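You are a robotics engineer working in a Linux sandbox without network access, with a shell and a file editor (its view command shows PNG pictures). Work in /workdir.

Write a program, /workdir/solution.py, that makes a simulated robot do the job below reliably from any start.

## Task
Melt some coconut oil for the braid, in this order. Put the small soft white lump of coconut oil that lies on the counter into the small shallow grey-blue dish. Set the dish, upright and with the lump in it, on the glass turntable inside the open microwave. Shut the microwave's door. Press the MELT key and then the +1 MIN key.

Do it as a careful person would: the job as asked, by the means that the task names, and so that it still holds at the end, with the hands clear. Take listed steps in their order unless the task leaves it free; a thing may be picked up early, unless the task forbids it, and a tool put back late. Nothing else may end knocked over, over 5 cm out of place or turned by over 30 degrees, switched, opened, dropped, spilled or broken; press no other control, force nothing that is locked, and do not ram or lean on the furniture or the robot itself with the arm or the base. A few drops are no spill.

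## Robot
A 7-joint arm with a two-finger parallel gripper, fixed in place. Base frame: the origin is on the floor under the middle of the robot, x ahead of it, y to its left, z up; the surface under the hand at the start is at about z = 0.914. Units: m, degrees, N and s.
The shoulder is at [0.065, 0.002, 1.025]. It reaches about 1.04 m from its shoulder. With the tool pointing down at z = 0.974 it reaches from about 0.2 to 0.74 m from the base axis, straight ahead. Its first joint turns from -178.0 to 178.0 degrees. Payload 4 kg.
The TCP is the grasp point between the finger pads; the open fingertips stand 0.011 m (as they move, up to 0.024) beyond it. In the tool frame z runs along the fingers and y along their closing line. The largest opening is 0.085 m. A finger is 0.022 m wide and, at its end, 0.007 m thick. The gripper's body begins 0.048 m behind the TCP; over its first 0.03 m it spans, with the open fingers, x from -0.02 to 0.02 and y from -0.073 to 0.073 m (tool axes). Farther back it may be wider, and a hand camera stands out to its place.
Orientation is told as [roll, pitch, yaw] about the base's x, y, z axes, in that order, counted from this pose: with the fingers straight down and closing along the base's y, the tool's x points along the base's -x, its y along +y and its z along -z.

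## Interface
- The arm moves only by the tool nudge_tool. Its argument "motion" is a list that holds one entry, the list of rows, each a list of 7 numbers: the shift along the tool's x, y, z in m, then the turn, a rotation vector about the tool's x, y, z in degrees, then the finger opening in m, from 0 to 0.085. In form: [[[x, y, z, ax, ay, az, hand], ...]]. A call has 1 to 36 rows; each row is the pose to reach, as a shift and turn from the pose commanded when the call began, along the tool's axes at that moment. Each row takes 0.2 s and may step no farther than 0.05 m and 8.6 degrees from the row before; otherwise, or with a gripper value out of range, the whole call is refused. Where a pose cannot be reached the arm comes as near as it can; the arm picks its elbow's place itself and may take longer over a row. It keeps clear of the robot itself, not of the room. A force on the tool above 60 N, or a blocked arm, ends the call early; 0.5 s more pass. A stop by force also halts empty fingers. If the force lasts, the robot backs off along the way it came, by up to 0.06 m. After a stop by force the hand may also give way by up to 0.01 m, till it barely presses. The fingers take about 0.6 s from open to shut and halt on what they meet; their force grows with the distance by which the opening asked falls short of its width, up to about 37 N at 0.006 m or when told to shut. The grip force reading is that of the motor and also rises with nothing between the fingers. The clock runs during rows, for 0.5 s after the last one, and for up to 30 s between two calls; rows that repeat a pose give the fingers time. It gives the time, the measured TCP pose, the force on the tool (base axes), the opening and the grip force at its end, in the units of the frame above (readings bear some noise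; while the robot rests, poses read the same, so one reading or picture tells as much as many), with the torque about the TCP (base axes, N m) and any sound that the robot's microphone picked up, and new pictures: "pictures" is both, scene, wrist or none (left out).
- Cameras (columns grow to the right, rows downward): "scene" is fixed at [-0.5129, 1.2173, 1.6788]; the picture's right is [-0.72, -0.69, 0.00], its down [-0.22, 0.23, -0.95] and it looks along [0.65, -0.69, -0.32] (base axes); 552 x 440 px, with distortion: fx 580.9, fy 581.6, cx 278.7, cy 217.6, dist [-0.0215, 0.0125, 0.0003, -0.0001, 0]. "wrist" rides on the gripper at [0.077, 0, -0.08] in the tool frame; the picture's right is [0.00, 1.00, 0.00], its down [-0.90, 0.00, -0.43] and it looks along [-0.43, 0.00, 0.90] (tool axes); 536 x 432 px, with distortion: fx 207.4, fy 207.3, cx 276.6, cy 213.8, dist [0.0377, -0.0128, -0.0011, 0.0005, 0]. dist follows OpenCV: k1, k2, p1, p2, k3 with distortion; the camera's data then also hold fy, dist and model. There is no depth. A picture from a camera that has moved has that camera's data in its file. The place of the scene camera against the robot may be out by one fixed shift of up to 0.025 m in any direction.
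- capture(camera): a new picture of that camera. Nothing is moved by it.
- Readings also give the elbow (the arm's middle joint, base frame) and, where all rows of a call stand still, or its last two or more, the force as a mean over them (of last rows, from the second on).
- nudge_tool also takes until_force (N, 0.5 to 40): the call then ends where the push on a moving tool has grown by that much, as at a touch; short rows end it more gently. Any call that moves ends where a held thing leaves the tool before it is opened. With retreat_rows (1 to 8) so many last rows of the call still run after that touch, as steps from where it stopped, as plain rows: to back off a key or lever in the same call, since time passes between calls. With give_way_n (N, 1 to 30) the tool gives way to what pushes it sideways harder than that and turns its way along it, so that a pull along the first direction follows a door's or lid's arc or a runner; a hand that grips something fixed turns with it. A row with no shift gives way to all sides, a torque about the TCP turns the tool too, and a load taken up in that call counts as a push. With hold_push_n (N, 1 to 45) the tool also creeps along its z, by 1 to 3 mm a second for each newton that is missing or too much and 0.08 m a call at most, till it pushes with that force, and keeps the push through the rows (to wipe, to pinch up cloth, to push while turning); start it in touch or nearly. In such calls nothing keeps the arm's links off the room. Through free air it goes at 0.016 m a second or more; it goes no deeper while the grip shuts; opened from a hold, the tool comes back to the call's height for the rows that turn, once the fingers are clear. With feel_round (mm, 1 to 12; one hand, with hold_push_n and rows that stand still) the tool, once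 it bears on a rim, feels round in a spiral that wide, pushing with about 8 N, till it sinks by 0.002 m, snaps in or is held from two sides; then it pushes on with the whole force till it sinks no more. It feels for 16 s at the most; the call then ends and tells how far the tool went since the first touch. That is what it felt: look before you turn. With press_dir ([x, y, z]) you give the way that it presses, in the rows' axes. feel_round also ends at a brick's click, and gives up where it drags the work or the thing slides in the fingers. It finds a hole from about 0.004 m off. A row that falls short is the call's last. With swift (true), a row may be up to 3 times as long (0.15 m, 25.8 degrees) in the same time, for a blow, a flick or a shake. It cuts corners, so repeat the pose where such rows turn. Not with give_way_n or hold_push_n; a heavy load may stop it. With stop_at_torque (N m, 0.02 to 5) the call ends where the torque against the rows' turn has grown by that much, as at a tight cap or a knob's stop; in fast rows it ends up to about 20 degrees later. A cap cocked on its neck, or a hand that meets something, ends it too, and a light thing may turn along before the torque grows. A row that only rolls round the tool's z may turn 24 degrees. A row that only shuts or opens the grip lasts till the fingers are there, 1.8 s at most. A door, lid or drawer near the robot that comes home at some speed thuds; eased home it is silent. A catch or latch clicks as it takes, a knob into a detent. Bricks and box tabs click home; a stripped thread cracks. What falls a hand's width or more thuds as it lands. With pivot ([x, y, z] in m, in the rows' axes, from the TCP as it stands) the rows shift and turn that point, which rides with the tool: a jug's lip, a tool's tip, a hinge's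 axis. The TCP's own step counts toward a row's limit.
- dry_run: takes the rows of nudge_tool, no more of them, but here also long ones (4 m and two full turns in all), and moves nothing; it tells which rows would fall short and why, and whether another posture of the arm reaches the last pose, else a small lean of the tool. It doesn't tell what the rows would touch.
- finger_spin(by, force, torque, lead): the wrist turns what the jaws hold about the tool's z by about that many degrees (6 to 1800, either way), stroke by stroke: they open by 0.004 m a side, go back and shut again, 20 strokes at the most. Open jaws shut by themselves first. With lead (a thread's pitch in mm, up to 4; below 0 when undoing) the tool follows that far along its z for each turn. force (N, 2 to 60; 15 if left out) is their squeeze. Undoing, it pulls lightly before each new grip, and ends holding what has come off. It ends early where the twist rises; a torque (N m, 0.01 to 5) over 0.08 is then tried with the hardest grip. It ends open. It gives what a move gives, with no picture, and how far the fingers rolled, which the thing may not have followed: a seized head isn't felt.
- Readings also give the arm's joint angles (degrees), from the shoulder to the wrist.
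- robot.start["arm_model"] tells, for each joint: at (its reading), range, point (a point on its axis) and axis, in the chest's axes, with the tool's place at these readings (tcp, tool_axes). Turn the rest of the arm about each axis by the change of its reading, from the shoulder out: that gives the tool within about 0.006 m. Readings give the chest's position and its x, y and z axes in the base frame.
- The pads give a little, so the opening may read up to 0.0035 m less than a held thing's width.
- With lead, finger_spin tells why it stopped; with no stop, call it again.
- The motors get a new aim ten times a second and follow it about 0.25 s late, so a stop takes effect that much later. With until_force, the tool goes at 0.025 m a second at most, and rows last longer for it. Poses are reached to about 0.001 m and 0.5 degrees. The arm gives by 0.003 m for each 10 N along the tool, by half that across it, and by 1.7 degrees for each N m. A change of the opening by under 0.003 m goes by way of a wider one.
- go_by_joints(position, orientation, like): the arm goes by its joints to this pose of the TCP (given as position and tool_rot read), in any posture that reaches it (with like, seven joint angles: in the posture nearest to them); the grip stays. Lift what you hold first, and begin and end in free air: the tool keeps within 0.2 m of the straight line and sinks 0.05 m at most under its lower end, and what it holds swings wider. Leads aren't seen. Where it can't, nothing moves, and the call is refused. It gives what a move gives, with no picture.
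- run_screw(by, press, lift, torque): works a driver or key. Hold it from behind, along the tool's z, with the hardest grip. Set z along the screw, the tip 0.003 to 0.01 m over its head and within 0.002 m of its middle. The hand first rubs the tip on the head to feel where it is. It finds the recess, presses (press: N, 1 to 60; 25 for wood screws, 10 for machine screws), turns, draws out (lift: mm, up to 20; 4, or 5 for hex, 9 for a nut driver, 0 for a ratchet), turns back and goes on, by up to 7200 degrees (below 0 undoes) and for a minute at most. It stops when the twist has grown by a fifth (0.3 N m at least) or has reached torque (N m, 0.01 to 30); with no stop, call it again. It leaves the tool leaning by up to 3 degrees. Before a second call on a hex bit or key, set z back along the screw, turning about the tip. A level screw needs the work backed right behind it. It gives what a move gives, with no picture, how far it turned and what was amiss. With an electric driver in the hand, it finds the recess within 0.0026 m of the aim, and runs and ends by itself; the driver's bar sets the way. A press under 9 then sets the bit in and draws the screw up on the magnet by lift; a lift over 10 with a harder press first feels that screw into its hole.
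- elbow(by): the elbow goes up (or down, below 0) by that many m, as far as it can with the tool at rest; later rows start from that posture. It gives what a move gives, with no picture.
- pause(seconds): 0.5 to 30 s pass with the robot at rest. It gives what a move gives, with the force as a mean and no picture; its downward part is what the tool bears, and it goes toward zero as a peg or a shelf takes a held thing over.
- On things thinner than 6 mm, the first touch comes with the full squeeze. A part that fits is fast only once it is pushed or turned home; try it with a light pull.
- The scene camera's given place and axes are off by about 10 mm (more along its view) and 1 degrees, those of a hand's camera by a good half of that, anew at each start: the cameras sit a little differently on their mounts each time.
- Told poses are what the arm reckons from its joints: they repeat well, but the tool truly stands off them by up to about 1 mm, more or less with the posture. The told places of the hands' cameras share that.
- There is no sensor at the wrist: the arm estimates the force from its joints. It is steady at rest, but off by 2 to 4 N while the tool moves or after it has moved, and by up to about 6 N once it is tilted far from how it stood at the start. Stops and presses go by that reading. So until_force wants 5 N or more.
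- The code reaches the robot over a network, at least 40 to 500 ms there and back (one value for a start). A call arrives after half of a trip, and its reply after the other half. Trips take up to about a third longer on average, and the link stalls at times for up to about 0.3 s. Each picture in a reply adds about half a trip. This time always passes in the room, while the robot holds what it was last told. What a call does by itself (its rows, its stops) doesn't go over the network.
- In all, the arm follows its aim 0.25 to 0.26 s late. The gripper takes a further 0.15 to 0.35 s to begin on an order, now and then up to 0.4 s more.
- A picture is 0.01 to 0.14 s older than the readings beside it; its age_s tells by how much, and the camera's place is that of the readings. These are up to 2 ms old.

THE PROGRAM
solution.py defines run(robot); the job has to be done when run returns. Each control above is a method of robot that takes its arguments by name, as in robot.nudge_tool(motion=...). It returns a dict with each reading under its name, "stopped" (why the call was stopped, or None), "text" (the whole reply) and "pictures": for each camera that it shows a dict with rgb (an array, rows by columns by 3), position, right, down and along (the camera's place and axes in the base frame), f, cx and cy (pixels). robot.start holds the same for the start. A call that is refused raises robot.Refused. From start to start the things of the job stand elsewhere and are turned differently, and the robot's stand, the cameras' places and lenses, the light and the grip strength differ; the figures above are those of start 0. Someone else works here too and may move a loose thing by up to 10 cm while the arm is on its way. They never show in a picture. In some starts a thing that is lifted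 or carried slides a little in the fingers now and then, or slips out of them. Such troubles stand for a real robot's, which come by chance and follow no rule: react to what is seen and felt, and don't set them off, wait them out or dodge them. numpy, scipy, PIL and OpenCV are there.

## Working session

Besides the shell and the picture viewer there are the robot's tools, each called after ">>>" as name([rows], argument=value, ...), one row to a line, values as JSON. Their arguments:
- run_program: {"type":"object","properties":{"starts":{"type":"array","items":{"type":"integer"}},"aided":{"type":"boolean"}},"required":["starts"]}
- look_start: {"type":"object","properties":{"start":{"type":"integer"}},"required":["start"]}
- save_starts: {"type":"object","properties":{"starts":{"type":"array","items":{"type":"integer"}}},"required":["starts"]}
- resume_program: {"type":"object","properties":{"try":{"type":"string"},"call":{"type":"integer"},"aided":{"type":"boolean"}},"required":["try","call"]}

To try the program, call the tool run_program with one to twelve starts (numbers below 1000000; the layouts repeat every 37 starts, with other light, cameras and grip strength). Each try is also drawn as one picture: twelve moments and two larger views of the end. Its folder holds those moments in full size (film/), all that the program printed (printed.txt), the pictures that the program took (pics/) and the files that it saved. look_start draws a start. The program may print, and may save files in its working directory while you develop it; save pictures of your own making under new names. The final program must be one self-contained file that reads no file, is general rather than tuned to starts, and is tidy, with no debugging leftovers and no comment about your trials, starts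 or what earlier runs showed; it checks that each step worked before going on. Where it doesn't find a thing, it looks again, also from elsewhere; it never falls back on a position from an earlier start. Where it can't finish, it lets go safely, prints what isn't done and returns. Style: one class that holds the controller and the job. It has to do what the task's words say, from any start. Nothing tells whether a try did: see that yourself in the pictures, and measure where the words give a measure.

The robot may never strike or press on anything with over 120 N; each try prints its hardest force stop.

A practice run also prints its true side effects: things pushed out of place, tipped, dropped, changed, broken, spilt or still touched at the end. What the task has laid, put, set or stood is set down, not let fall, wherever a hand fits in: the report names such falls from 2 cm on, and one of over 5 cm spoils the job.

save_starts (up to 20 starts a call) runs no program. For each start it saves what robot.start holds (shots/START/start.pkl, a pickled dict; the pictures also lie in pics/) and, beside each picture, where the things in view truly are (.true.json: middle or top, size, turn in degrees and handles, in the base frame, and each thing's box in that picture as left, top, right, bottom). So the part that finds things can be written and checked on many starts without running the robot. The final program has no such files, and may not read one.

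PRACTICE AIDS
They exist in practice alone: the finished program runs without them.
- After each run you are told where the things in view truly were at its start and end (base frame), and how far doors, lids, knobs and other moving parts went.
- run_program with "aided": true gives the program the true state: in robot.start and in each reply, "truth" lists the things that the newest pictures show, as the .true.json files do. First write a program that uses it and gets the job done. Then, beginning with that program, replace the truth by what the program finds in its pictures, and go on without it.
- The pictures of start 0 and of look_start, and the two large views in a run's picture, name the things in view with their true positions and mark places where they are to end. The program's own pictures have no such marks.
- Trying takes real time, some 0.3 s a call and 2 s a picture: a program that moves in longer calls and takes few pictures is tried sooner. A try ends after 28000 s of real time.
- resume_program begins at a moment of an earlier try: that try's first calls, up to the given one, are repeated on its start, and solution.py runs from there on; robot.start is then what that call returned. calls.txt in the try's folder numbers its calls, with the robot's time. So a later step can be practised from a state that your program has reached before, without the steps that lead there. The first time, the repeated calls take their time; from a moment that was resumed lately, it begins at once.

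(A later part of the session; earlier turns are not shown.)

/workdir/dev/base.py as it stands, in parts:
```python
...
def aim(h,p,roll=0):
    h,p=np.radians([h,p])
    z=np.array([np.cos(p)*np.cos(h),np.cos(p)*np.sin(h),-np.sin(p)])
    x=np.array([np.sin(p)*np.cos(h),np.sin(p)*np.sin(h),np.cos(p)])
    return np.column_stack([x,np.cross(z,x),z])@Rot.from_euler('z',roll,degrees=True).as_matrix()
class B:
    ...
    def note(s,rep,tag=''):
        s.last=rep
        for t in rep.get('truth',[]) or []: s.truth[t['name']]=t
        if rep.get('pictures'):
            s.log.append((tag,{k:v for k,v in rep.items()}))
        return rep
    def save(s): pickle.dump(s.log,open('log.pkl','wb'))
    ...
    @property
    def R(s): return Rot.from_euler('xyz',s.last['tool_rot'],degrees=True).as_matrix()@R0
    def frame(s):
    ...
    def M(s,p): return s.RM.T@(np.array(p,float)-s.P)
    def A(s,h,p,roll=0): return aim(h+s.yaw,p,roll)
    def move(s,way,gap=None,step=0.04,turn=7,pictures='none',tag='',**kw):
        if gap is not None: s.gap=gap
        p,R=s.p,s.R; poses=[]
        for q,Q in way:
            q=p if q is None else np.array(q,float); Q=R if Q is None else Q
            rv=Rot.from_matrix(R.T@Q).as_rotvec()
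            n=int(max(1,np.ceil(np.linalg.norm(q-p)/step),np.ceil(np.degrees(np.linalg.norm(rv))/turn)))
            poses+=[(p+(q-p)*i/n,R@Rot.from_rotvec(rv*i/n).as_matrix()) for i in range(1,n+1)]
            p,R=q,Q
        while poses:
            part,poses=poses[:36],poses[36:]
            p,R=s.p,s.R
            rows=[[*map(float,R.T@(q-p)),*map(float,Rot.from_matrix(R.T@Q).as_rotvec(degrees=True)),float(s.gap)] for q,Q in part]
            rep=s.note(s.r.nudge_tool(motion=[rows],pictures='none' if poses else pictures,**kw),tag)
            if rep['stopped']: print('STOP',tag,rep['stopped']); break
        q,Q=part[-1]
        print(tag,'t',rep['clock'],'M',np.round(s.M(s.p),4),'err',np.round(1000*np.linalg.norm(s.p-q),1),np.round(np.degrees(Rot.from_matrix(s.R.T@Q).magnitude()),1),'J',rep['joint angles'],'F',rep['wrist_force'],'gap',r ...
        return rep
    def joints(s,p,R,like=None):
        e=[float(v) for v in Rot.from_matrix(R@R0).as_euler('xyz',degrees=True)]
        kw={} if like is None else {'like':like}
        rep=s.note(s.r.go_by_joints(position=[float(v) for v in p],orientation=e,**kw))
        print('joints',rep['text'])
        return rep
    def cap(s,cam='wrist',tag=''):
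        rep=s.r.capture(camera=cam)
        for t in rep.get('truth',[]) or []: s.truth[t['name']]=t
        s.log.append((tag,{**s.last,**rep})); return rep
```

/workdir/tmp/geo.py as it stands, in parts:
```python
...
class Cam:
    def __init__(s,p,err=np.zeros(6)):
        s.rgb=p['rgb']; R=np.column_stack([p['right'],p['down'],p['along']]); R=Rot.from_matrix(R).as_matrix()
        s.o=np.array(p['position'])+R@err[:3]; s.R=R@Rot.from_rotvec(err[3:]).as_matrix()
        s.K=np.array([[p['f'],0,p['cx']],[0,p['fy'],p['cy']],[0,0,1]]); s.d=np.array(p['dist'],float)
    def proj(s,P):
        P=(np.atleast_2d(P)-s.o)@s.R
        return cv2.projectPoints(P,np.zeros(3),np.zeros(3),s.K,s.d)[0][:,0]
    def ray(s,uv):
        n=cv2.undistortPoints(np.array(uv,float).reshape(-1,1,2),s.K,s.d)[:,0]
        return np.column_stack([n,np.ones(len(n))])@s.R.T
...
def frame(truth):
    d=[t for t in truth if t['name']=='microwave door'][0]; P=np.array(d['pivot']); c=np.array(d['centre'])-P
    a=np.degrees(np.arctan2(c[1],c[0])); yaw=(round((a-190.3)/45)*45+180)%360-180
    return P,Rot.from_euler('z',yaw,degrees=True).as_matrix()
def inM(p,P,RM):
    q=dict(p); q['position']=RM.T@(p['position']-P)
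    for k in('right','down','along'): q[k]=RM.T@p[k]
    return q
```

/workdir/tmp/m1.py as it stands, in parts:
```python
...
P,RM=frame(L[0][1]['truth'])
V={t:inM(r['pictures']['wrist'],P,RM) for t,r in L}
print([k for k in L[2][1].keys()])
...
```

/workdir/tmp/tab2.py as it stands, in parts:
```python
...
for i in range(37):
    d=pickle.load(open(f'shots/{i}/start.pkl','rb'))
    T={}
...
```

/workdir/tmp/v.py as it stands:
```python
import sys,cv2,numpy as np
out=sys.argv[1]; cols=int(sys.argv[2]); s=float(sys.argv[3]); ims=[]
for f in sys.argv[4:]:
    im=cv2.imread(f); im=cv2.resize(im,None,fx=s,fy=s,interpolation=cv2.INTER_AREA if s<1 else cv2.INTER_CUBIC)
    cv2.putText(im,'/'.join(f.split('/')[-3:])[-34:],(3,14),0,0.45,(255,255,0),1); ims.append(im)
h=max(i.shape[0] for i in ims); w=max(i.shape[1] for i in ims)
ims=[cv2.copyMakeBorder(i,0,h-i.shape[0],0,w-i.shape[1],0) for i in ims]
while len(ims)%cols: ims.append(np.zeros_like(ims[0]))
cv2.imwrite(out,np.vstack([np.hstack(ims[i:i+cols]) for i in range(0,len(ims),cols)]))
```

View /workdir/tmp/a.png

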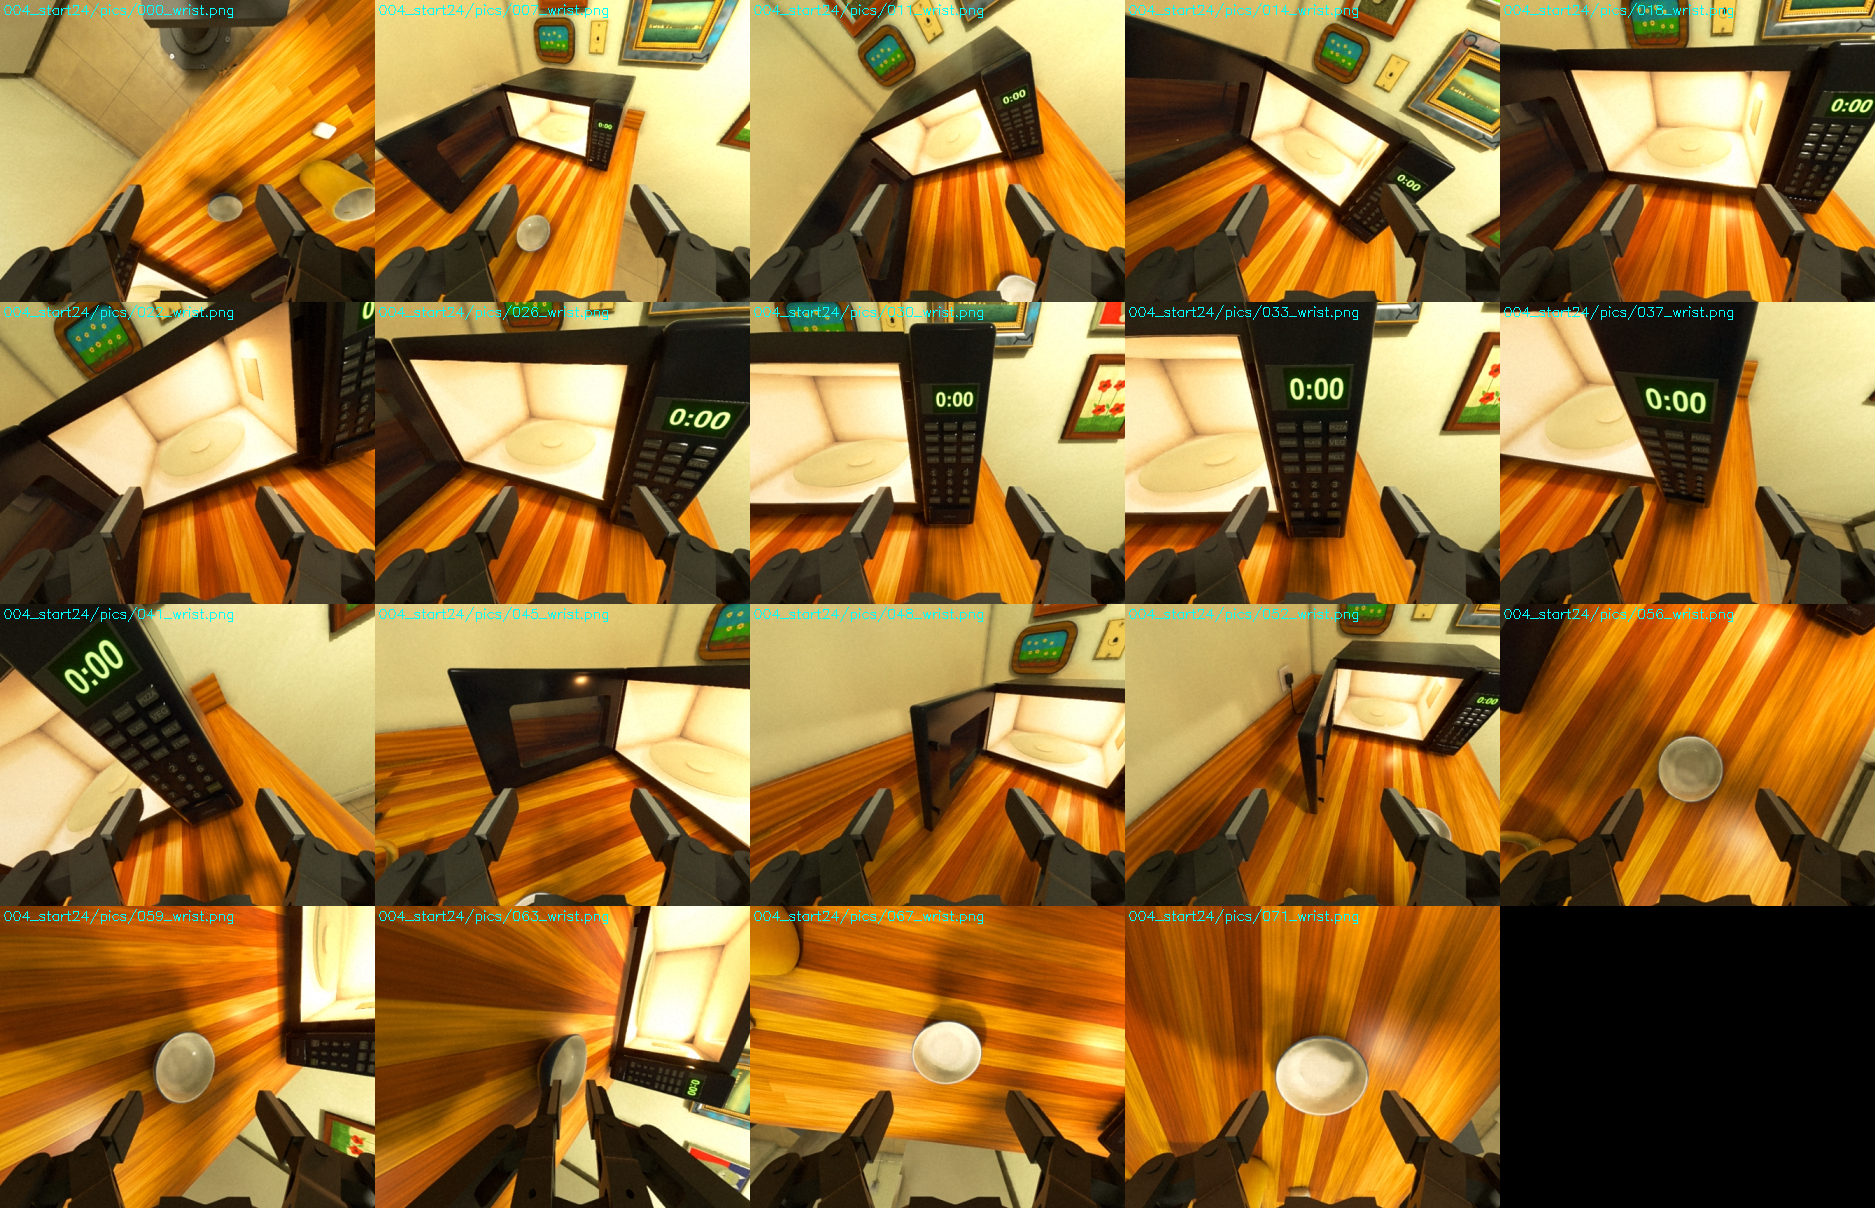

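```bash
cd /workdir; cat > tmp/m2.py <<'E'
import sys; sys.path.insert(0,'tmp')
from geo import *
from scipy.optimize import least_squares
from scipy.ndimage import map_coordinates
np.set_printoptions(suppress=True,precision=4,linewidth=150)
def load(run):
    L=pickle.load(open(f'runs/{run}/log.pkl','rb')); P,RM=frame(L[0][1]['truth'])
    return {t:inM(r['pictures']['wrist'],P,RM) for t,r in L[1:] if 'wrist' in r['pictures']},L
def sift_cal(V):
    S=cv2.SIFT_create(contrastThreshold=0.02); F={}
    for t,p in V.items():
        g=cv2.cvtColor(p['rgb'],cv2.COLOR_RGB2GRAY); m=np.ones_like(g); m[255:]=0
        k,d=S.detectAndCompute(cv2.resize(g,None,fx=2,fy=2,interpolation=cv2.INTER_CUBIC),cv2.resize(m,None,fx=2,fy=2))
        F[t]=((np.array([a.pt for a in k])-0.25+0.5)/2-0.5,d)
    pairs=[]; T=list(V)
    for i,a in enumerate(T):
        for b in T[i+1:]:
            m=[x for x,y in cv2.BFMatcher().knnMatch(F[a][1],F[b][1],k=2) if x.distance<0.7*y.distance]
            if len(m)>5: pairs.append((a,b,F[a][0][[x.queryIdx for x in m]],F[b][0][[x.trainIdx for x in m]]))
    def res(x):
        C={t:Cam(V[t],x) for t in T}; out=[]
        for a,b,u,v in pairs:
            r1,r2=C[a].ray(u),C[b].ray(v); t=C[b].o-C[a].o
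            n1=np.cross(t,r1); n2=np.cross(t,r2)
            out.append(207*np.sum(n1*r2,1)/np.sqrt(np.sum((n1@C[b].R[:,:2])**2,1)+np.sum((n2@C[a].R[:,:2])**2,1)))
        return np.concatenate(out)
    r=least_squares(res,np.zeros(6),loss='cauchy',f_scale=2); r=least_squares(res,r.x,loss='cauchy',f_scale=0.4)
    print('sift',r.x*[1e3,1e3,1e3,57.3,57.3,57.3],len(r.fun),np.median(abs(r.fun)))
    return r.x
def edges(V,e,x):
    xf,yl,yr,zb,zt=x; C=np.array([[xf,yl,zt],[xf,yr,zt],[xf,yr,zb],[xf,yl,zb]]); O=[]
    for t,p in V.items():
        if t not in 'abcdefglm': continue
        c=Cam(p,e); g=p['rgb'][...,1].astype(float)
        for k in range(4):
            s=np.linspace(.08,.92,25)[:,None]; P=C[k]+(C[(k+1)%4]-C[k])*s
            u=c.proj(P); tn=c.proj(P+(C[(k+1)%4]-C[k])*.01)-u; tn/=np.linalg.norm(tn,axis=1)[:,None]; n=np.column_stack([-tn[:,1],tn[:,0]])
            d=np.arange(-16,16.1,.25)
            for a,b in zip(u,n):
                q=a+d[:,None]*b
                if q.min()<2 or q[:,0].max()>533 or q[:,1].max()>429 or a[1]>258 and abs(a[0]-272)>65: continue
                v=map_coordinates(g,q.T[::-1],order=1); i=np.argmax(v[8:]-v[:-8])+4
                if i<12 or i>len(d)-13: continue
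                lo,hi=v[i-12],v[i+12]
                if hi-lo<130: continue
                j=i-12+np.argmax(v[i-12:i+13]>(lo+hi)/2); f=((lo+hi)/2-v[j-1])/(v[j]-v[j-1]); O.append((t,k,a+b*(d[j-1]+.25*f)))
    return O
def fit(V,e,x,free=False):
    for it in range(3):
        O=edges(V,e,x); G={}
        for t,k,q in O: G.setdefault((t,k),[]).append(q)
        def res(y):
            xf,yl,yr,zb,zt=y[:5]; C=np.array([[xf,yl,zt],[xf,yr,zt],[xf,yr,zb],[xf,yl,zb]]); out=[]
            for (t,k),q in G.items():
                c=Cam(V[t],y[5:] if free else e); n=np.cross(C[k]-c.o,C[(k+1)%4]-c.o); n/=np.linalg.norm((n@c.R)[:2]); out.append(207*c.ray(q)@n)
            return np.concatenate(out)
        r=least_squares(res,np.r_[x,e] if free else x,loss='cauchy',f_scale=.5); x=r.x[:5]
    print('cavity',x,r.x[5:]*([1e3,1e3,1e3,57.3,57.3,57.3] if free else 1),np.median(abs(r.fun)),len(r.fun)); return x
if __name__=='__main__':
  E={}
  for run in('004_start24','004_start13'):
    V,L=load(run); e=sift_cal(V); E[run]=e
    x=fit(V,e,[0.02,-0.025,-0.34,0.945,1.145]); fit(V,e,x,True)
  pickle.dump(E,open('tmp/E.pkl','wb'))
  R0=np.diag([-1.,1,-1])
  for i in range(6):
    d=pickle.load(open(f'shots/{i}/start.pkl','rb')); R=Rot.from_euler('xyz',d['tool_rot'],degrees=True).as_matrix()@R0; w=d['pictures']['wrist']
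    print(R.T@(w['position']-d['position']),R.T@w['along'],R.T@w['right'],w['f'],w['cx'],w['cy'])
E
python3 tmp/m2.py
```

```text
sift [-3.1375 -1.6713  5.6176  0.3643 -0.3514  0.3996] 4503 8.36281618010058
cavity [ 0.0192 -0.0101 -0.3441  0.9467  1.1546] [] 0.13841255939694083 766
cavity [ 0.0192 -0.0102 -0.3444  0.9464  1.1544] [-2.7631 -1.411   5.5939  0.3659 -0.3769  0.4161] 0.13145388549711623 766
sift [-1.928  -3.0402 -2.7853 -0.3547  0.3174  0.1367] 4014 8.712105441555138
cavity [ 0.02   -0.0119 -0.3458  0.9482  1.1562] [] 0.22841495850808624 786
cavity [ 0.0206 -0.012  -0.3462  0.9461  1.1544] [-1.4492 -1.328  -1.5766 -0.3002  0.3094  0.1972] 0.1368062144912237 782
[ 0.0775  0.     -0.0804] [-0.4297 -0.0005  0.903 ] [-0.0006  1.      0.0003] 207.4 276.6 213.8
[ 0.0764 -0.0005 -0.0801] [-0.4307 -0.0006  0.9026] [-0.0005  1.      0.0006] 207.4 276.6 213.8
[ 0.0769 -0.0004 -0.0803] [-0.4301  0.      0.9028] [-0.0004  1.     -0.0001] 207.4 276.6 213.8
[ 0.0768 -0.0005 -0.0802] [-0.4295 -0.001   0.9031] [0.0002 1.     0.0011] 207.4 276.6 213.8
[ 0.0773 -0.0006 -0.0802] [-0.429   0.0003  0.9034] [ 0.0001  1.     -0.0004] 207.4 276.6 213.8
[ 0.0773  0.     -0.0802] [-0.4307  0.0004  0.9025] [0.0018 1.     0.0005] 207.4 276.6 213.8
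```

```bash
cd /workdir; cat > tmp/m3.py <<'E'
import sys; sys.path.insert(0,'tmp')
from m2 import *
V,L=load('004_start24'); e=np.array([-2.9,-1.5,5.6,0.365,-0.37,0.41])/[1e3,1e3,1e3,57.3,57.3,57.3]
def rect(c,o,a,b,w,h,s,gamma=1):
    u,v=np.meshgrid(np.arange(w)*s,np.arange(h)*s); P=np.array(o)+u[...,None]*np.array(a)+v[...,None]*np.array(b)
    q=c.proj(P.reshape(-1,3)).reshape(h,w,2).astype(np.float32)
    im=cv2.remap(c.rgb[...,::-1].copy(),q[...,0],q[...,1],cv2.INTER_CUBIC)
    im=(255*(im/255)**gamma).astype(np.uint8)
    return im
def grid(im,step):
    for i in range(0,im.shape[1],step): im[::4,i]=(255,255,0)
    for i in range(0,im.shape[0],step): im[i,::4]=(255,255,0)
    return im
# panel: y from -0.35 to -0.45, z from 1.16 to 1.01, 0.25 mm a pixel
ims=[grid(rect(Cam(V[t],e),[-0.0125,-0.35,1.16],[0,-1,0],[0,0,-1],400,600,.00025,.55),40) for t in 'hij']
c=Cam(V['k'],e); d=np.array([-np.sin(np.radians(80)),-np.cos(np.radians(80)),0]); nin=np.array([0.174,-0.985,0])
door=grid(rect(c,0.02*nin+0.38*d+[0,0,1.2],-d,[0,0,-1],400,300,.001,.55),20)
pl=grid(rect(Cam(V['d'],e),[0.32,0.02,0.96],[0,-1,0],[-1,0,0],400,300,.001,2.5),20)
ims.append(np.vstack([door,pl]))
def crop(t,x,y,r): return cv2.resize((255*(V[t]['rgb'][y-r:y+r,x-r:x+r,::-1]/255)**.6).astype(np.uint8),(400,400),interpolation=cv2.INTER_CUBIC)
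row=[crop('p',270,235,65),crop('m',275,190,120),crop('e',290,200,80),crop('l',290,225,110)]
cv2.imwrite('tmp/a.png',np.vstack([np.hstack(ims),np.hstack(row)]))
E
python3 tmp/m3.py
```

```text
(no output)
```

View /workdir/tmp/a.png

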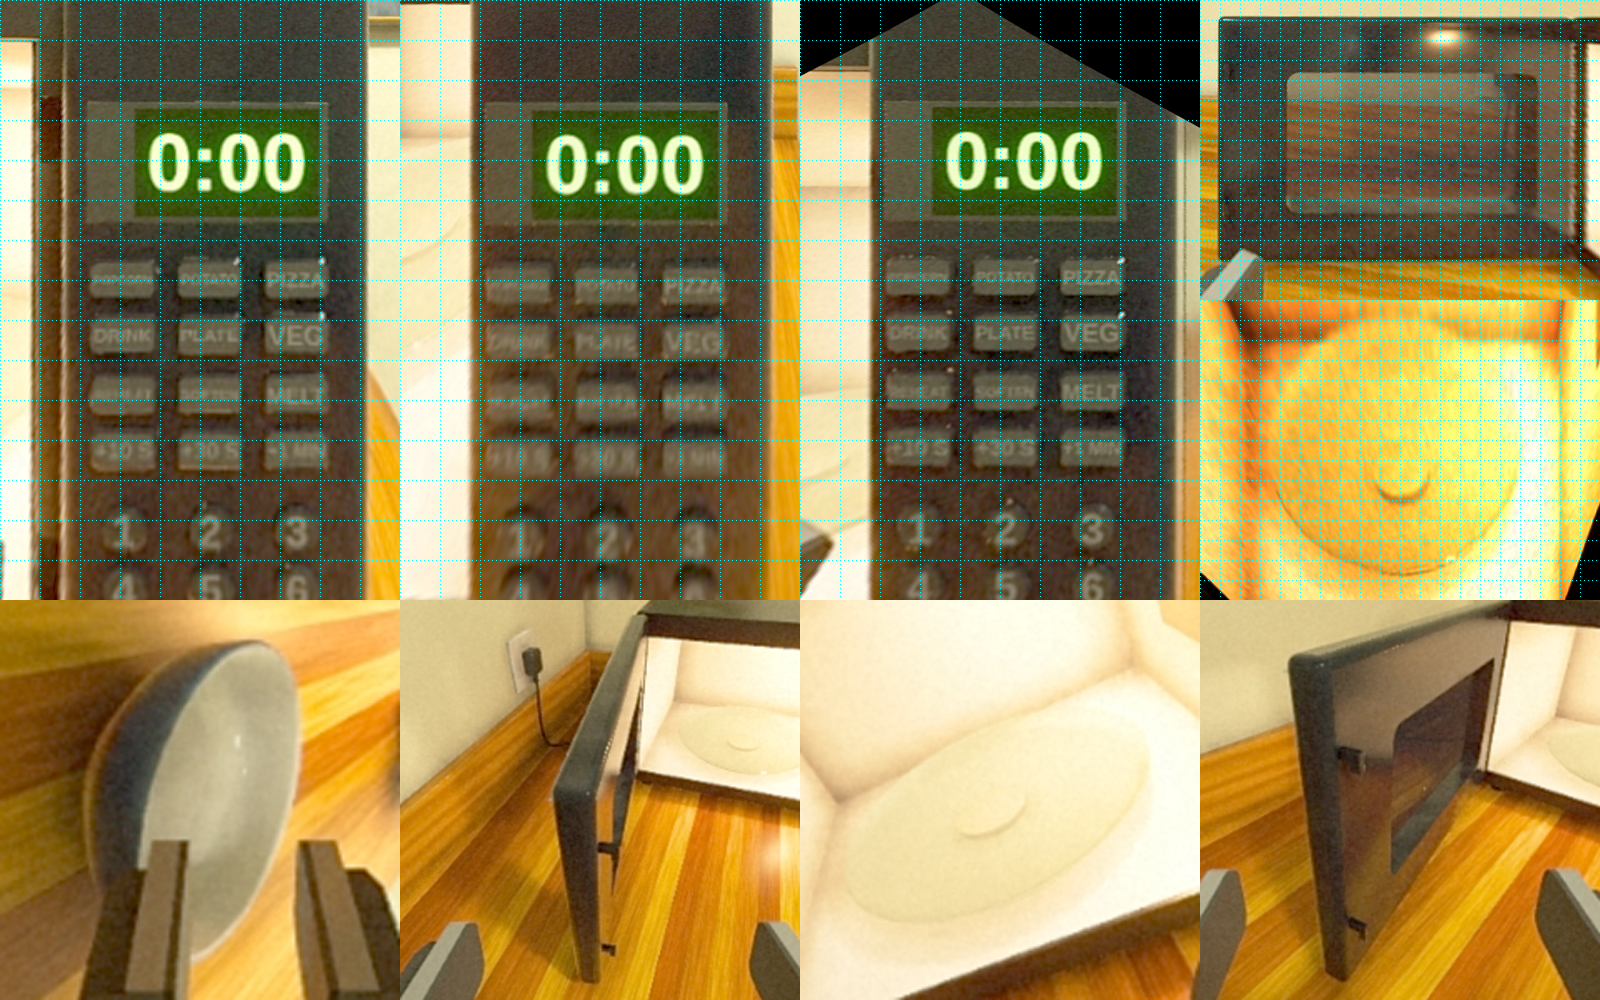

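```bash
cd /workdir; python3 - <<'E'
s=open('dev/base.py').read()
s=s.replace("        print(tag,'t'","        if tag: print(tag,'t'").replace("print('joints',rep['text'])","print('joints',rep['joint angles'],rep['stopped'])")
s+='''
def post(p,R,branch):
    w=p-0.3095*R[:,2]-np.array([0.06,0,1.025]); d=np.linalg.norm(w); a,b=0.4208,0.3143
    j1=np.arctan2(w[1],w[0]); j4=np.arccos(np.clip((d*d-a*a-b*b)/(2*a*b),-1,1))
    j2=np.arccos(w[2]/d)-np.arctan2(b*np.sin(j4),a+b*np.cos(j4))
    W=Rot.from_euler('ZY',[j1,j2+j4]).as_matrix().T@R@np.diag([-1.,-1,1])
    u,v,t=Rot.from_matrix(W).as_euler('ZYZ')
    if branch<0: u,v,t=u+np.pi,-v,t+np.pi
    return [float(x) for x in (np.degrees([j1,j2,0,j4,-u,v,-t])+180)%360-180]
def rim(c,h,p,s,D,r0=0.0405,foot=0.914):
    # tool pose that pinches the right-hand wall; heading h, pitch p, wall slope s, tip corner depth D
    s_,p_=np.radians([s,p]); ca=np.sin(p_)/np.sin(s_); sa=np.sqrt(1-ca*ca)
    t=np.array([1.,0,0]); d=np.array([0,np.cos(s_),-np.sin(s_)])
    z=sa*t+ca*d; x=ca*t-sa*d; R=np.column_stack([x,np.cross(z,x),z])
    mid=0.5*(D*ca/sa-D*sa/ca)
    corner=np.array([0,-r0,0.03])+D*d-mid*t
    tcp=corner-0.024*z+0.011*x
    Q=Rot.from_euler('z',np.radians(h)-np.arctan2(z[1],z[0])).as_matrix()
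    return np.array([c[0],c[1],foot])+Q@tcp,Q@R
'''
open('dev/base.py','w').write(s)
E
cat > dev/e3.py <<'E'
def run(robot):
    b=B(robot); b.frame()
    def rest(tag,cam='wrist'):
        b.note(robot.pause(seconds=0.6)); b.cap(cam,tag=tag)
    def grip(g,tag=''): return b.move([(None,None)]*3,gap=g,tag=tag)
    def brief(n):
        t=b.truth[n]; return (np.round(b.M(t['centre']),4),t.get('tilt'),t.get('top_z'),t.get('corners'))
    try:
        b.move([(b.p*[0,0,0]+[0.42,0,1.25],None)])
        R=b.A(90,90); p=b.W([-0.5,-0.3,1.2]); b.joints(p,R,like=post(p,R,1))
        l=np.array(b.truth['coconut oil lump']['centre']); d=np.array(b.truth['melting dish']['centre'])
        R=b.A(114,90)
        b.move([(l+[0,0,0.08],R)],gap=0.045); b.move([(l*[1,1,0]+[0,0,0.914+0.004+0.023],R)],step=0.02); b.move([(l*[1,1,0]+[0,0,0.914+0.004+0.023],R)],tag='at lump')
        for g in (0.026,0.024,0.023,0.022,0.0215,0.021,0.0205,0.02):
            r=grip(g); print(g,r['finger_gap'],r['grip_force'],r['clock'])
            if r['grip_force']>3.5: break
        rest('lump held'); print(brief('coconut oil lump'))
        b.move([(b.p+[0,0,0.045],None),(d*[1,1,0]+[0,0,0.986],None)],step=0.02,tag='over dish'); rest('over dish'); print(brief('coconut oil lump'))
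        b.move([(d*[1,1,0]+[0,0,0.951],None)],step=0.01,tag='in dish'); rest('in dish'); print(brief('coconut oil lump'))
        grip(b.gap+0.006,'open'); b.move([(b.p+[0,0,0.06],None)],step=0.02); grip(0.085); rest('released'); print(brief('coconut oil lump'),brief('melting dish'))
        b.move([(b.W([-0.45,-0.4,1.25]),None)],gap=0.024)
        p,R=rim(d,b.yaw+10,30,65,0.015); q=p+[0,0,0.3]; b.joints(q,R,like=post(q,R,-1))
        for pi,s,D in((30,65,0.015),(25,65,0.015),(25,75,0.015),(25,55,0.015),(25,65,0.011),(22,70,0.013)):
            d=np.array(b.truth['melting dish']['centre'])
            p,R=rim(d,b.yaw+10,pi,s,D); up=R[:,0]*0.6-R[:,2]*0.6; up=up/up[2]
            b.move([(p+0.04*up,R)],gap=0.022,step=0.03); b.move([(p,R)],step=0.01,until_force=8); r=b.move([(p,R)]); 
            if pi==30: rest('pre')
            print('==',pi,s,D,'F',r['wrist_force'],r['joint angles'])
            r=grip(0.0); print('shut',r['finger_gap'],r['grip_force'],r['wrist_force'],r['moment'])
            b.move([(b.p+[0,0,0.02],None)],step=0.01); rest(f'held{pi}_{s}_{D}'); print(b.last['finger_gap'],b.last['wrist_force'],np.round(1000*(np.array(b.truth['melting dish']['centre'])-d-[0,0,.02])@b.RM,1),b.truth['melting dish']['tilt'])
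            b.move([(p+[0,0,0.001],R)],step=0.005,until_force=6); grip(0.022); b.move([(p+0.04*up,R)],step=0.015); rest('after')
            print('after',np.round(1000*(np.array(b.truth['melting dish']['centre'])-d)@b.RM,1),b.truth['melting dish']['tilt'])
        b.move([(b.W([-0.45,-0.35,1.25]),None)],gap=0.008)
        R=b.A(80,90); p=b.W([-0.62,-0.27,1.2]); b.joints(p,R,like=post(p,R,1))
        sc=robot.start['pictures']['scene']; v=p-sc['position']; a=np.degrees(np.arctan2(v[1],v[0]))
        for k in (90,180):
            b.move([(p,aim(a+k,90))],tag='show'); rest(f'hand{k}','scene')
    finally: b.save()
E
cat dev/base.py dev/e3.py > solution.py
```

```text
(no output)
```

>>> run_program(starts=[17], aided=true)

```text
start 17: the program crashed; ended at 48 s after 28 calls; force stops 0; side effects: none; picture: runs/005_start17/film.png
truly, at the start (base frame, m): coconut oil lump middle [0.389, 0.247, 0.922]; melting dish middle [0.481, 0.058, 0.929], turned 47.0 degrees; plate glass top [1.007, -0.16, 0.96], turned -135.0 degrees; microwave door middle [0.87, 0.184, 1.055], turned to 80.0 degrees (shut 0.0, open 100.0); one minute key middle [0.707, -0.209, 1.05], slid to -0.0 (shut 0.0, open 0.002); pizza key middle [0.707, -0.209, 1.092], slid to -0.0 (shut 0.0, open 0.002); mug middle [0.55, 0.317, 0.961], turned 15.0 degrees; potato key middle [0.722, -0.194, 1.092], slid to -0.0 (shut 0.0, open 0.002); plate key middle [0.722, -0.194, 1.078], slid to -0.0 (shut 0.0, open 0.002); soften key middle [0.722, -0.194, 1.064], slid to -0.0 (shut 0.0, open 0.002); thirty second key middle [0.722, -0.194, 1.05], slid to -0.0 (shut 0.0, open 0.002); ten second key middle [0.737, -0.179, 1.05], slid to -0.0 (shut 0.0, open 0.002); start key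 middle [0.707, -0.209, 0.985], slid to -0.0 (shut 0.0, open 0.002); eight key middle [0.722, -0.194, 1.0], slid to -0.0 (shut 0.0, open 0.002); four key middle [0.737, -0.179, 1.016], slid to -0.0 (shut 0.0, open 0.002); zero key middle [0.722, -0.194, 0.985], slid to -0.0 (shut 0.0, open 0.002)
truly, at the end (base frame, m): coconut oil lump middle [0.483, 0.058, 0.925]; melting dish middle [0.498, -0.02, 0.929], turned 41.0 degrees; plate glass top [1.007, -0.16, 0.96], turned -135.0 degrees; microwave door middle [0.87, 0.184, 1.055], turned to 80.0 degrees (shut 0.0, open 100.0); melt key middle [0.707, -0.209, 1.064], slid to -0.0 (shut 0.0, open 0.002); one minute key middle [0.707, -0.209, 1.05], slid to -0.0 (shut 0.0, open 0.002); mug middle [0.55, 0.317, 0.961], turned 15.0 degrees
truly, parts that move: microwave door turns from 0 (shut) to 100 (open) degrees: 80 at the start, 80 to 80 on the way, 80 at the end; one minute key slides from 0 (shut) to 2 (open) mm: -0 at the start, -0 to -0 on the way, -0 at the end; pizza key slides from 0 (shut) to 2 (open) mm: -0 at the start, -0 to -0 on the way, -0 at the end; potato key slides from 0 (shut) to 2 (open) mm: -0 at the start, -0 to -0 on the way, -0 at the end; plate key slides from 0 (shut) to 2 (open) mm: -0 at the start, -0 to -0 on the way, -0 at the end; soften key slides from 0 (shut) to 2 (open) mm: -0 at the start, -0 to -0 on the way, -0 at the end; thirty second key slides from 0 (shut) to 2 (open) mm: -0 at the start, -0 to -0 on the way, -0 at the end; ten second key slides from 0 (shut) to 2 (open) mm: -0 at the start, -0 to -0 on the way, -0 at the end
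joints [27.9, 21.0, -3.3, 52.0, 1.2, 107.2, 14.3] None
at lump t 15.6 M [-0.5585 -0.3278  0.9412] err 1.0 0.3 J [30.8, 20.5, -7.8, 102.2, 3.3, 57.3, 29.2] F [1.2, 0.1, 1.8] gap 0.0451 0.1 
0.026 0.026 0.1 17.4
0.024 0.0249 2.2 19.2
STOP  stopped in row 3: the held thing left the tool; the commanded pose is now the measured one
0.023 0.0244 0.0 21.3
0.022 0.0224 0.0 22.6
0.0215 0.0216 0.0 23.9
0.021 0.0216 0.1 25.3
0.0205 0.0361 0.0 27.4
0.02 0.0209 0.0 28.7
(array([-0.5586, -0.3267,  0.923 ]), None, 0.932, [[0.393, 0.229, 0.921], [0.405, 0.258, 0.921], [0.386, 0.265, 0.921], [0.375, 0.236, 0.921]])
over dish t 33.9 M [-0.3602 -0.3958  0.986 ] err 0.4 0.2 J [6.1, 19.3, -2.0, 94.4, 0.7, 66.5, 60.7] F [0.1, -1.7, 2.5] gap 0.0209 0.0 
(array([-0.3606, -0.3946,  0.967 ]), None, 0.976, [[0.486, 0.041, 0.965], [0.497, 0.07, 0.966], [0.477, 0.077, 0.968], [0.467, 0.048, 0.967]])
in dish t 37.1 M [-0.3609 -0.3965  0.9501] err 1.1 0.1 J [6.2, 21.5, -2.1, 98.5, 1.0, 60.4, 60.4] F [-0.1, -0.5, 1.7] gap 0.0209 0.0 
(array([-0.3613, -0.3953,  0.931 ]), None, 0.941, [[0.485, 0.04, 0.93], [0.497, 0.069, 0.931], [0.477, 0.077, 0.932], [0.466, 0.048, 0.932]])
open t 40.5 M [-0.3607 -0.3965  0.9507] err 0.0 0.0 J [6.2, 21.4, -2.1, 98.5, 1.0, 60.4, 60.4] F [0.1, -0.5, 2.2] gap 0.026 0.1 
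(array([-0.3592, -0.3946,  0.925 ]), None, 0.936, [[0.489, 0.04, 0.926], [0.499, 0.069, 0.926], [0.478, 0.076, 0.924], [0.468, 0.048, 0.924]]) (array([-0.2934, -0.4391,  0.929 ]), 0, None, None)
Traceback (most recent call last):
  File "solution.py", line 100, in run
    p,R=rim(d,b.yaw+10,30,65,0.015); q=p+[0,0,0.3]; b.joints(q,R,like=post(q,R,-1))
                                                    ~~~~~~~~^^^^^^^^^^^^^^^^^^^^^^^
  File "solution.py", line 53, in joints
    rep=s.note(s.r.go_by_joints(position=[float(v) for v in p],orientation=e,**kw))
               ~~~~~~~~~~~~~~~~^^^^^^^^^^^^^^^^^^^^^^^^^^^^^^^^^^^^^^^^^^^^^^^^^^^
Refused: it found no way there; nothing moved
```

```bash
cd /workdir; cat runs/005_start17/calls.txt | tr '\n' ';'; python3 - <<'E'
import pickle
for t,r in pickle.load(open('runs/005_start17/log.pkl','rb')):
    print(t,r['clock'],[(x['name'],x['centre']) for x in r['truth'] if x['name'] in('melting dish','coconut oil lump')])
E
python3 tmp/v.py tmp/a.png 4 0.9 $(ls runs/005_start17/pics/*wrist.png | tail -4)
```

```text
1 1.8 s nudge_tool;2 11.2 s go_by_joints;3 13.1 s nudge_tool;4 14.7 s nudge_tool;5 15.6 s nudge_tool;6 17.4 s nudge_tool;7 19.2 s nudge_tool;8 21.3 s nudge_tool;9 22.6 s nudge_tool;10 23.9 s nudge_tool;11 25.3 s nudge_tool;12 27.4 s nudge_tool;13 28.7 s nudge_tool;14 30.0 s pause;15 30.2 s capture;16 33.9 s nudge_tool;17 35.2 s pause;18 35.5 s capture;19 37.1 s nudge_tool;20 38.4 s pause;21 38.7 s capture;22 40.5 s nudge_tool;23 41.8 s nudge_tool;24 44.0 s nudge_tool;25 45.3 s pause;26 45.5 s capture;27 47.8 s nudge_tool; 0.0 [('coconut oil lump', [0.389, 0.247, 0.922]), ('melting dish', [0.481, 0.058, 0.929])]
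lump held 30.0 [('coconut oil lump', [0.39, 0.247, 0.923]), ('melting dish', [0.481, 0.058, 0.929])]
over dish 35.2 [('coconut oil lump', [0.482, 0.059, 0.967]), ('melting dish', [0.498, -0.02, 0.929])]
in dish 38.4 [('coconut oil lump', [0.481, 0.059, 0.931]), ('melting dish', [0.498, -0.02, 0.929])]
released 45.3 [('coconut oil lump', [0.483, 0.058, 0.925]), ('melting dish', [0.498, -0.02, 0.929])]
```

View /workdir/tmp/a.png

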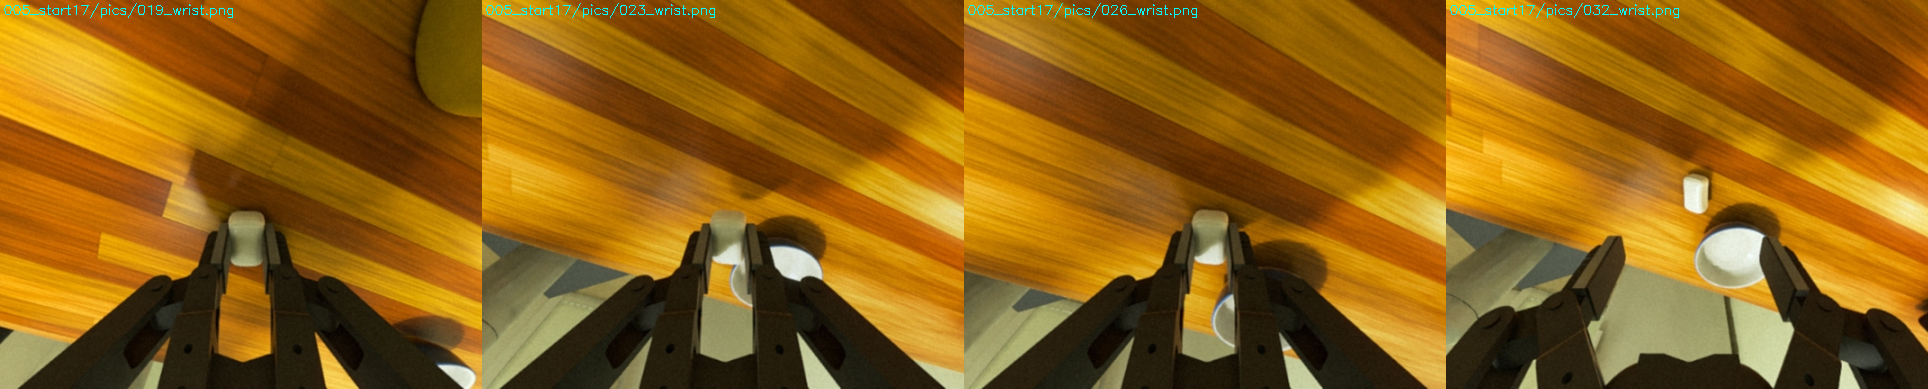

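```bash
cd /workdir; cat > tmp/k1.py <<'E'
import sys,json; sys.path.insert(0,'dev'); sys.path.insert(0,'tmp')
from base import *
from geo import frame
np.set_printoptions(suppress=True,precision=0,linewidth=170)
seen=set()
for i in range(37):
    T=json.load(open(f'shots/{i}/pics/000_scene.true.json'))['things']+json.load(open(f'shots/{i}/pics/000_wrist.true.json'))['things']
    P,RM=frame(T); yaw=np.degrees(np.arctan2(RM[1,0],RM[0,0])); key=tuple(np.round(RM.T@-P,2)[:2])+(round(yaw),)
    if key in seen: continue
    seen.add(key)
    d=np.array([t for t in T if t['name']=='melting dish'][0]['centre'])
    out=[]
    for c,h,foot in((d,10,0.914),(P+RM@[-0.1,-0.25,0],15,0.97),(P+RM@[0.12,-0.18,0],15,0.96)):
        p,R=rim(c,yaw+h,25,65,0.015,foot=foot)
        w=p-0.3095*R[:,2]-[0.06,0,1.025]
        out.append(f'{np.linalg.norm(w):.3f} {np.array(post(p,R,1))[3:]}')
    print(i,[float(k) for k in key],*out)
E
python3 tmp/k1.py
```

```text
0 [-0.66, -0.78, -45.0] 0.340 [127.  73.  70. 173.] 0.455 [ 105.  111.   40. -165.] 0.645 [  58.   83.   26. -123.]
2 [-0.66, -0.88, 0.0] 0.548 [  85.   73.   71. -159.] 0.569 [  79.   89.   45. -144.] 0.739 [  0.  47.  49. -81.]
3 [-0.56, -0.78, -45.0] 0.278 [139.  90.  65. 164.] 0.410 [ 114.  104.   49. -169.] 0.578 [  77.   99.   32. -145.]
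4 [-0.51, -0.83, -90.0] 0.342 [127.  60.  74. 171.] 0.438 [ 109.   99.   50. -165.] 0.599 [  72.   92.   34. -139.]
7 [-0.46, -0.78, -90.0] 0.444 [ 107.   81.   66. -172.] 0.378 [ 120.  100.   54. -172.] 0.530 [  89.  105.   36. -155.]
10 [-0.41, -0.73, -90.0] 0.378 [120.  42.  82. 170.] 0.323 [ 130.   97.   58. -177.] 0.462 [ 104.  113.   40. -167.]
11 [-0.46, -0.78, -45.0] 0.317 [131.  58.  73. 168.] 0.388 [ 118.   93.   58. -170.] 0.522 [  91.  102.   40. -155.]
13 [-0.66, -0.78, -90.0] 0.391 [ 118.  101.   57. -180.] 0.466 [ 103.  116.   36. -166.] 0.665 [  51.   75.   23. -112.]
21 [-0.61, -0.83, -90.0] 0.319 [131.  77.  68. 170.] 0.478 [ 100.  106.   41. -161.] 0.663 [  52.   76.   29. -117.]
22 [-0.51, -0.83, -45.0] 0.348 [126.  76.  68. 174.] 0.443 [ 108.   94.   54. -163.] 0.589 [  75.   92.   38. -141.]
27 [-0.66, -0.88, -90.0] 0.403 [ 115.   90.   61. -177.] 0.545 [  85.   98.   38. -149.] 0.733 [  9.  45.  41. -80.]
28 [-0.56, -0.88, -45.0] 0.389 [ 118.   85.   64. -180.] 0.502 [  95.   92.   50. -155.] 0.657 [  54.   78.   38. -122.]
30 [-0.51, -0.93, -45.0] 0.470 [ 102.   62.   79. -173.] 0.539 [  87.   84.   56. -150.] 0.674 [  48.   73.   44. -119.]
33 [-0.51, -0.78, -90.0] 0.387 [118.  77.  68. 180.] 0.392 [ 117.  105.   49. -171.] 0.560 [  82.  103.   32. -149.]
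35 [-0.76, -0.78, -45.0] 0.348 [126.  93.  62. 175.] 0.516 [  92.  113.   31. -159.] 0.721 [ 23.  45.  30. -79.]
```

```bash
cd /workdir; cat >> dev/base.py <<'E'
def neutral(b,branch):
    v=b.W([-0.45,-0.35,0])-[0.06,0,0]; a=np.degrees(np.arctan2(v[1],v[0]))
    R=aim(a,3+20*branch); p=np.array([0.06+0.22*np.cos(np.radians(a)),0.22*np.sin(np.radians(a)),1.42])+0.3095*R[:,2]
    b.joints(p,R,like=post(p,R,branch))
E
python3 - <<'E'
s=open('/workdir/dev/e3.py').read()
s=s.replace("""        for g in (0.026,0.024,0.023,0.022,0.0215,0.021,0.0205,0.02):
            r=grip(g); print(g,r['finger_gap'],r['grip_force'],r['clock'])
            if r['grip_force']>3.5: break
""","""        for g in (0.0275,0.024,0.0205,0.017):
            r=grip(g); r2=robot.pause(seconds=1); b.cap(tag='sq'); print(g,r['finger_gap'],r['grip_force'],r2['finger_gap'],r2['grip_force'],brief('coconut oil lump'))
""")
s=s.replace("""        b.move([(d*[1,1,0]+[0,0,0.951],None)]""","""        d=np.array(b.truth['melting dish']['centre'])
        b.move([(d*[1,1,0]+[0,0,0.986],None),(d*[1,1,0]+[0,0,0.951],None)]""")
s=s.replace("q=p+[0,0,0.3]; b.joints(q,R,like=post(q,R,-1))","q=p+[0,0,0.15]; neutral(b,-1); b.move([(q,R)],tag='above')")
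s=s.replace("R=b.A(80,90); p=b.W([-0.62,-0.27,1.2]); b.joints(p,R,like=post(p,R,1))","neutral(b,-1); R=b.A(80,90); p=b.W([-0.62,-0.33,1.2]); b.joints(p,R,like=post(p,R,1))")
s=s.replace("b.move([(b.W([-0.45,-0.4,1.25]),None)],gap=0.024)","b.move([(b.W([-0.45,-0.4,1.2]),None)],gap=0.024)")
open('/workdir/dev/e3.py','w').write(s)
E
cat dev/base.py dev/e3.py > solution.py
```

```text
(no output)
```

>>> run_program(starts=[17], aided=true)

```text
start 17: the program crashed; ended at 50 s after 32 calls; force stops 0; side effects: none; picture: runs/006_start17/film.png
truly, at the start (base frame, m): coconut oil lump middle [0.389, 0.247, 0.922]; melting dish middle [0.481, 0.058, 0.929], turned 47.0 degrees; plate glass top [1.007, -0.16, 0.96], turned -135.0 degrees; microwave door middle [0.87, 0.184, 1.055], turned to 80.0 degrees (shut 0.0, open 100.0); one minute key middle [0.707, -0.209, 1.05], slid to -0.0 (shut 0.0, open 0.002); pizza key middle [0.707, -0.209, 1.092], slid to -0.0 (shut 0.0, open 0.002); mug middle [0.55, 0.317, 0.961], turned 15.0 degrees; potato key middle [0.722, -0.194, 1.092], slid to -0.0 (shut 0.0, open 0.002); plate key middle [0.722, -0.194, 1.078], slid to -0.0 (shut 0.0, open 0.002); soften key middle [0.722, -0.194, 1.064], slid to -0.0 (shut 0.0, open 0.002); thirty second key middle [0.722, -0.194, 1.05], slid to -0.0 (shut 0.0, open 0.002); ten second key middle [0.737, -0.179, 1.05], slid to -0.0 (shut 0.0, open 0.002); start key middle [0.707, -0.209, 0.985], slid to -0.0 (shut 0.0, open 0.002); eight key middle [0.722, -0.194, 1.0], slid to -0.0 (shut 0.0, open 0.002); four key middle [0.737, -0.179, 1.016], slid to -0.0 (shut 0.0, open 0.002); zero key middle [0.722, -0.194, 0.985], slid to -0.0 (shut 0.0, open 0.002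)
truly, at the end (base frame, m): coconut oil lump middle [0.482, 0.058, 0.931]; melting dish middle [0.481, 0.058, 0.929], turned 47.0 degrees; plate glass top [1.007, -0.16, 0.96], turned -135.0 degrees; microwave door middle [0.87, 0.184, 1.055], turned to 80.0 degrees (shut 0.0, open 100.0); melt key middle [0.707, -0.209, 1.064], slid to -0.0 (shut 0.0, open 0.002); one minute key middle [0.707, -0.209, 1.05], slid to -0.0 (shut 0.0, open 0.002); mug middle [0.55, 0.317, 0.961], turned 15.0 degrees; oil dish middle [0.426, 0.441, 0.937], turned -135.0 degrees; oil brush middle [0.557, 0.437, 0.918], turned -132.0 degrees
truly, parts that move: microwave door turns from 0 (shut) to 100 (open) degrees: 80 at the start, 80 to 80 on the way, 80 at the end; one minute key slides from 0 (shut) to 2 (open) mm: -0 at the start, -0 to -0 on the way, -0 at the end; pizza key slides from 0 (shut) to 2 (open) mm: -0 at the start, -0 to -0 on the way, -0 at the end; potato key slides from 0 (shut) to 2 (open) mm: -0 at the start, -0 to -0 on the way, -0 at the end; plate key slides from 0 (shut) to 2 (open) mm: -0 at the start, -0 to -0 on the way, -0 at the end; soften key slides from 0 (shut) to 2 (open) mm: -0 at the start, -0 to -0 on the way, -0 at the end; thirty second key slides from 0 (shut) to 2 (open) mm: -0 at the start, -0 to -0 on the way, -0 at the end; ten second key slides from 0 (shut) to 2 (open) mm: -0 at the start, -0 to -0 on the way, -0 at the end
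22 ]), None, 0.93, [[0.395, 0.229, 0.924], [0.405, 0.257, 0.92], [0.385, 0.265, 0.92], [0.374, 0.237, 0.92]])
0.0205 0.0211 3.9 0.0211 3.7 (array([-0.5586, -0.3267,  0.923 ]), None, 0.931, [[0.394, 0.229, 0.924], [0.405, 0.258, 0.924], [0.385, 0.265, 0.924], [0.375, 0.236, 0.924]])
0.017 0.018 6.5 0.018 4.4 (array([-0.5586, -0.3267,  0.923 ]), None, 0.933, [[0.391, 0.227, 0.923], [0.404, 0.261, 0.922], [0.388, 0.267, 0.922], [0.376, 0.233, 0.923]])
(array([-0.5586, -0.3267,  0.923 ]), None, 0.933, [[0.391, 0.227, 0.923], [0.404, 0.261, 0.922], [0.388, 0.267, 0.922], [0.376, 0.233, 0.923]])
over dish t 35.7 M [-0.3608 -0.3963  0.9849] err 1.2 0.1 J [6.2, 19.3, -2.0, 94.7, 0.8, 66.3, 60.6] F [0.3, -1.3, 2.9] gap 0.0176 3.8 
(array([-0.3613, -0.3953,  0.966 ]), None, 0.976, [[0.482, 0.039, 0.966], [0.495, 0.072, 0.966], [0.48, 0.078, 0.966], [0.467, 0.044, 0.966]])
in dish t 39.1 M [-0.3603 -0.3963  0.9506] err 0.6 0.3 J [5.9, 21.3, -2.2, 98.6, 0.7, 60.1, 60.7] F [1.7, -0.5, 4.0] gap 0.0176 4.0 
(array([-0.3599, -0.3953,  0.932 ]), None, 0.942, [[0.483, 0.038, 0.932], [0.496, 0.072, 0.932], [0.481, 0.078, 0.932], [0.468, 0.044, 0.932]])
open t 42.5 M [-0.3602 -0.3963  0.951 ] err 0.1 0.1 J [5.9, 21.3, -2.2, 98.6, 0.7, 60.1, 60.8] F [1.2, -0.2, 3.8] gap 0.0235 0.0 
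(array([-0.3599, -0.3953,  0.931 ]), None, 0.941, [[0.483, 0.038, 0.931], [0.496, 0.072, 0.931], [0.48, 0.078, 0.931], [0.468, 0.044, 0.931]]) (array([-0.3606, -0.396 ,  0.929 ]), 0, None, None)
Traceback (most recent call last):
  File "solution.py", line 104, in run
    p,R=rim(d,b.yaw+10,30,65,0.015); q=p+[0,0,0.15]; neutral(b,-1); b.move([(q,R)],tag='above')
                                                     ~~~~~~~^^^^^^
  File "solution.py", line 82, in neutral
    b.joints(p,R,like=post(p,R,branch))
    ~~~~~~~~^^^^^^^^^^^^^^^^^^^^^^^^^^^
  File "solution.py", line 53, in joints
    rep=s.note(s.r.go_by_joints(position=[float(v) for v in p],orientation=e,**kw))
               ~~~~~~~~~~~~~~~~^^^^^^^^^^^^^^^^^^^^^^^^^^^^^^^^^^^^^^^^^^^^^^^^^^^
Refused: it found no way there; nothing moved
```

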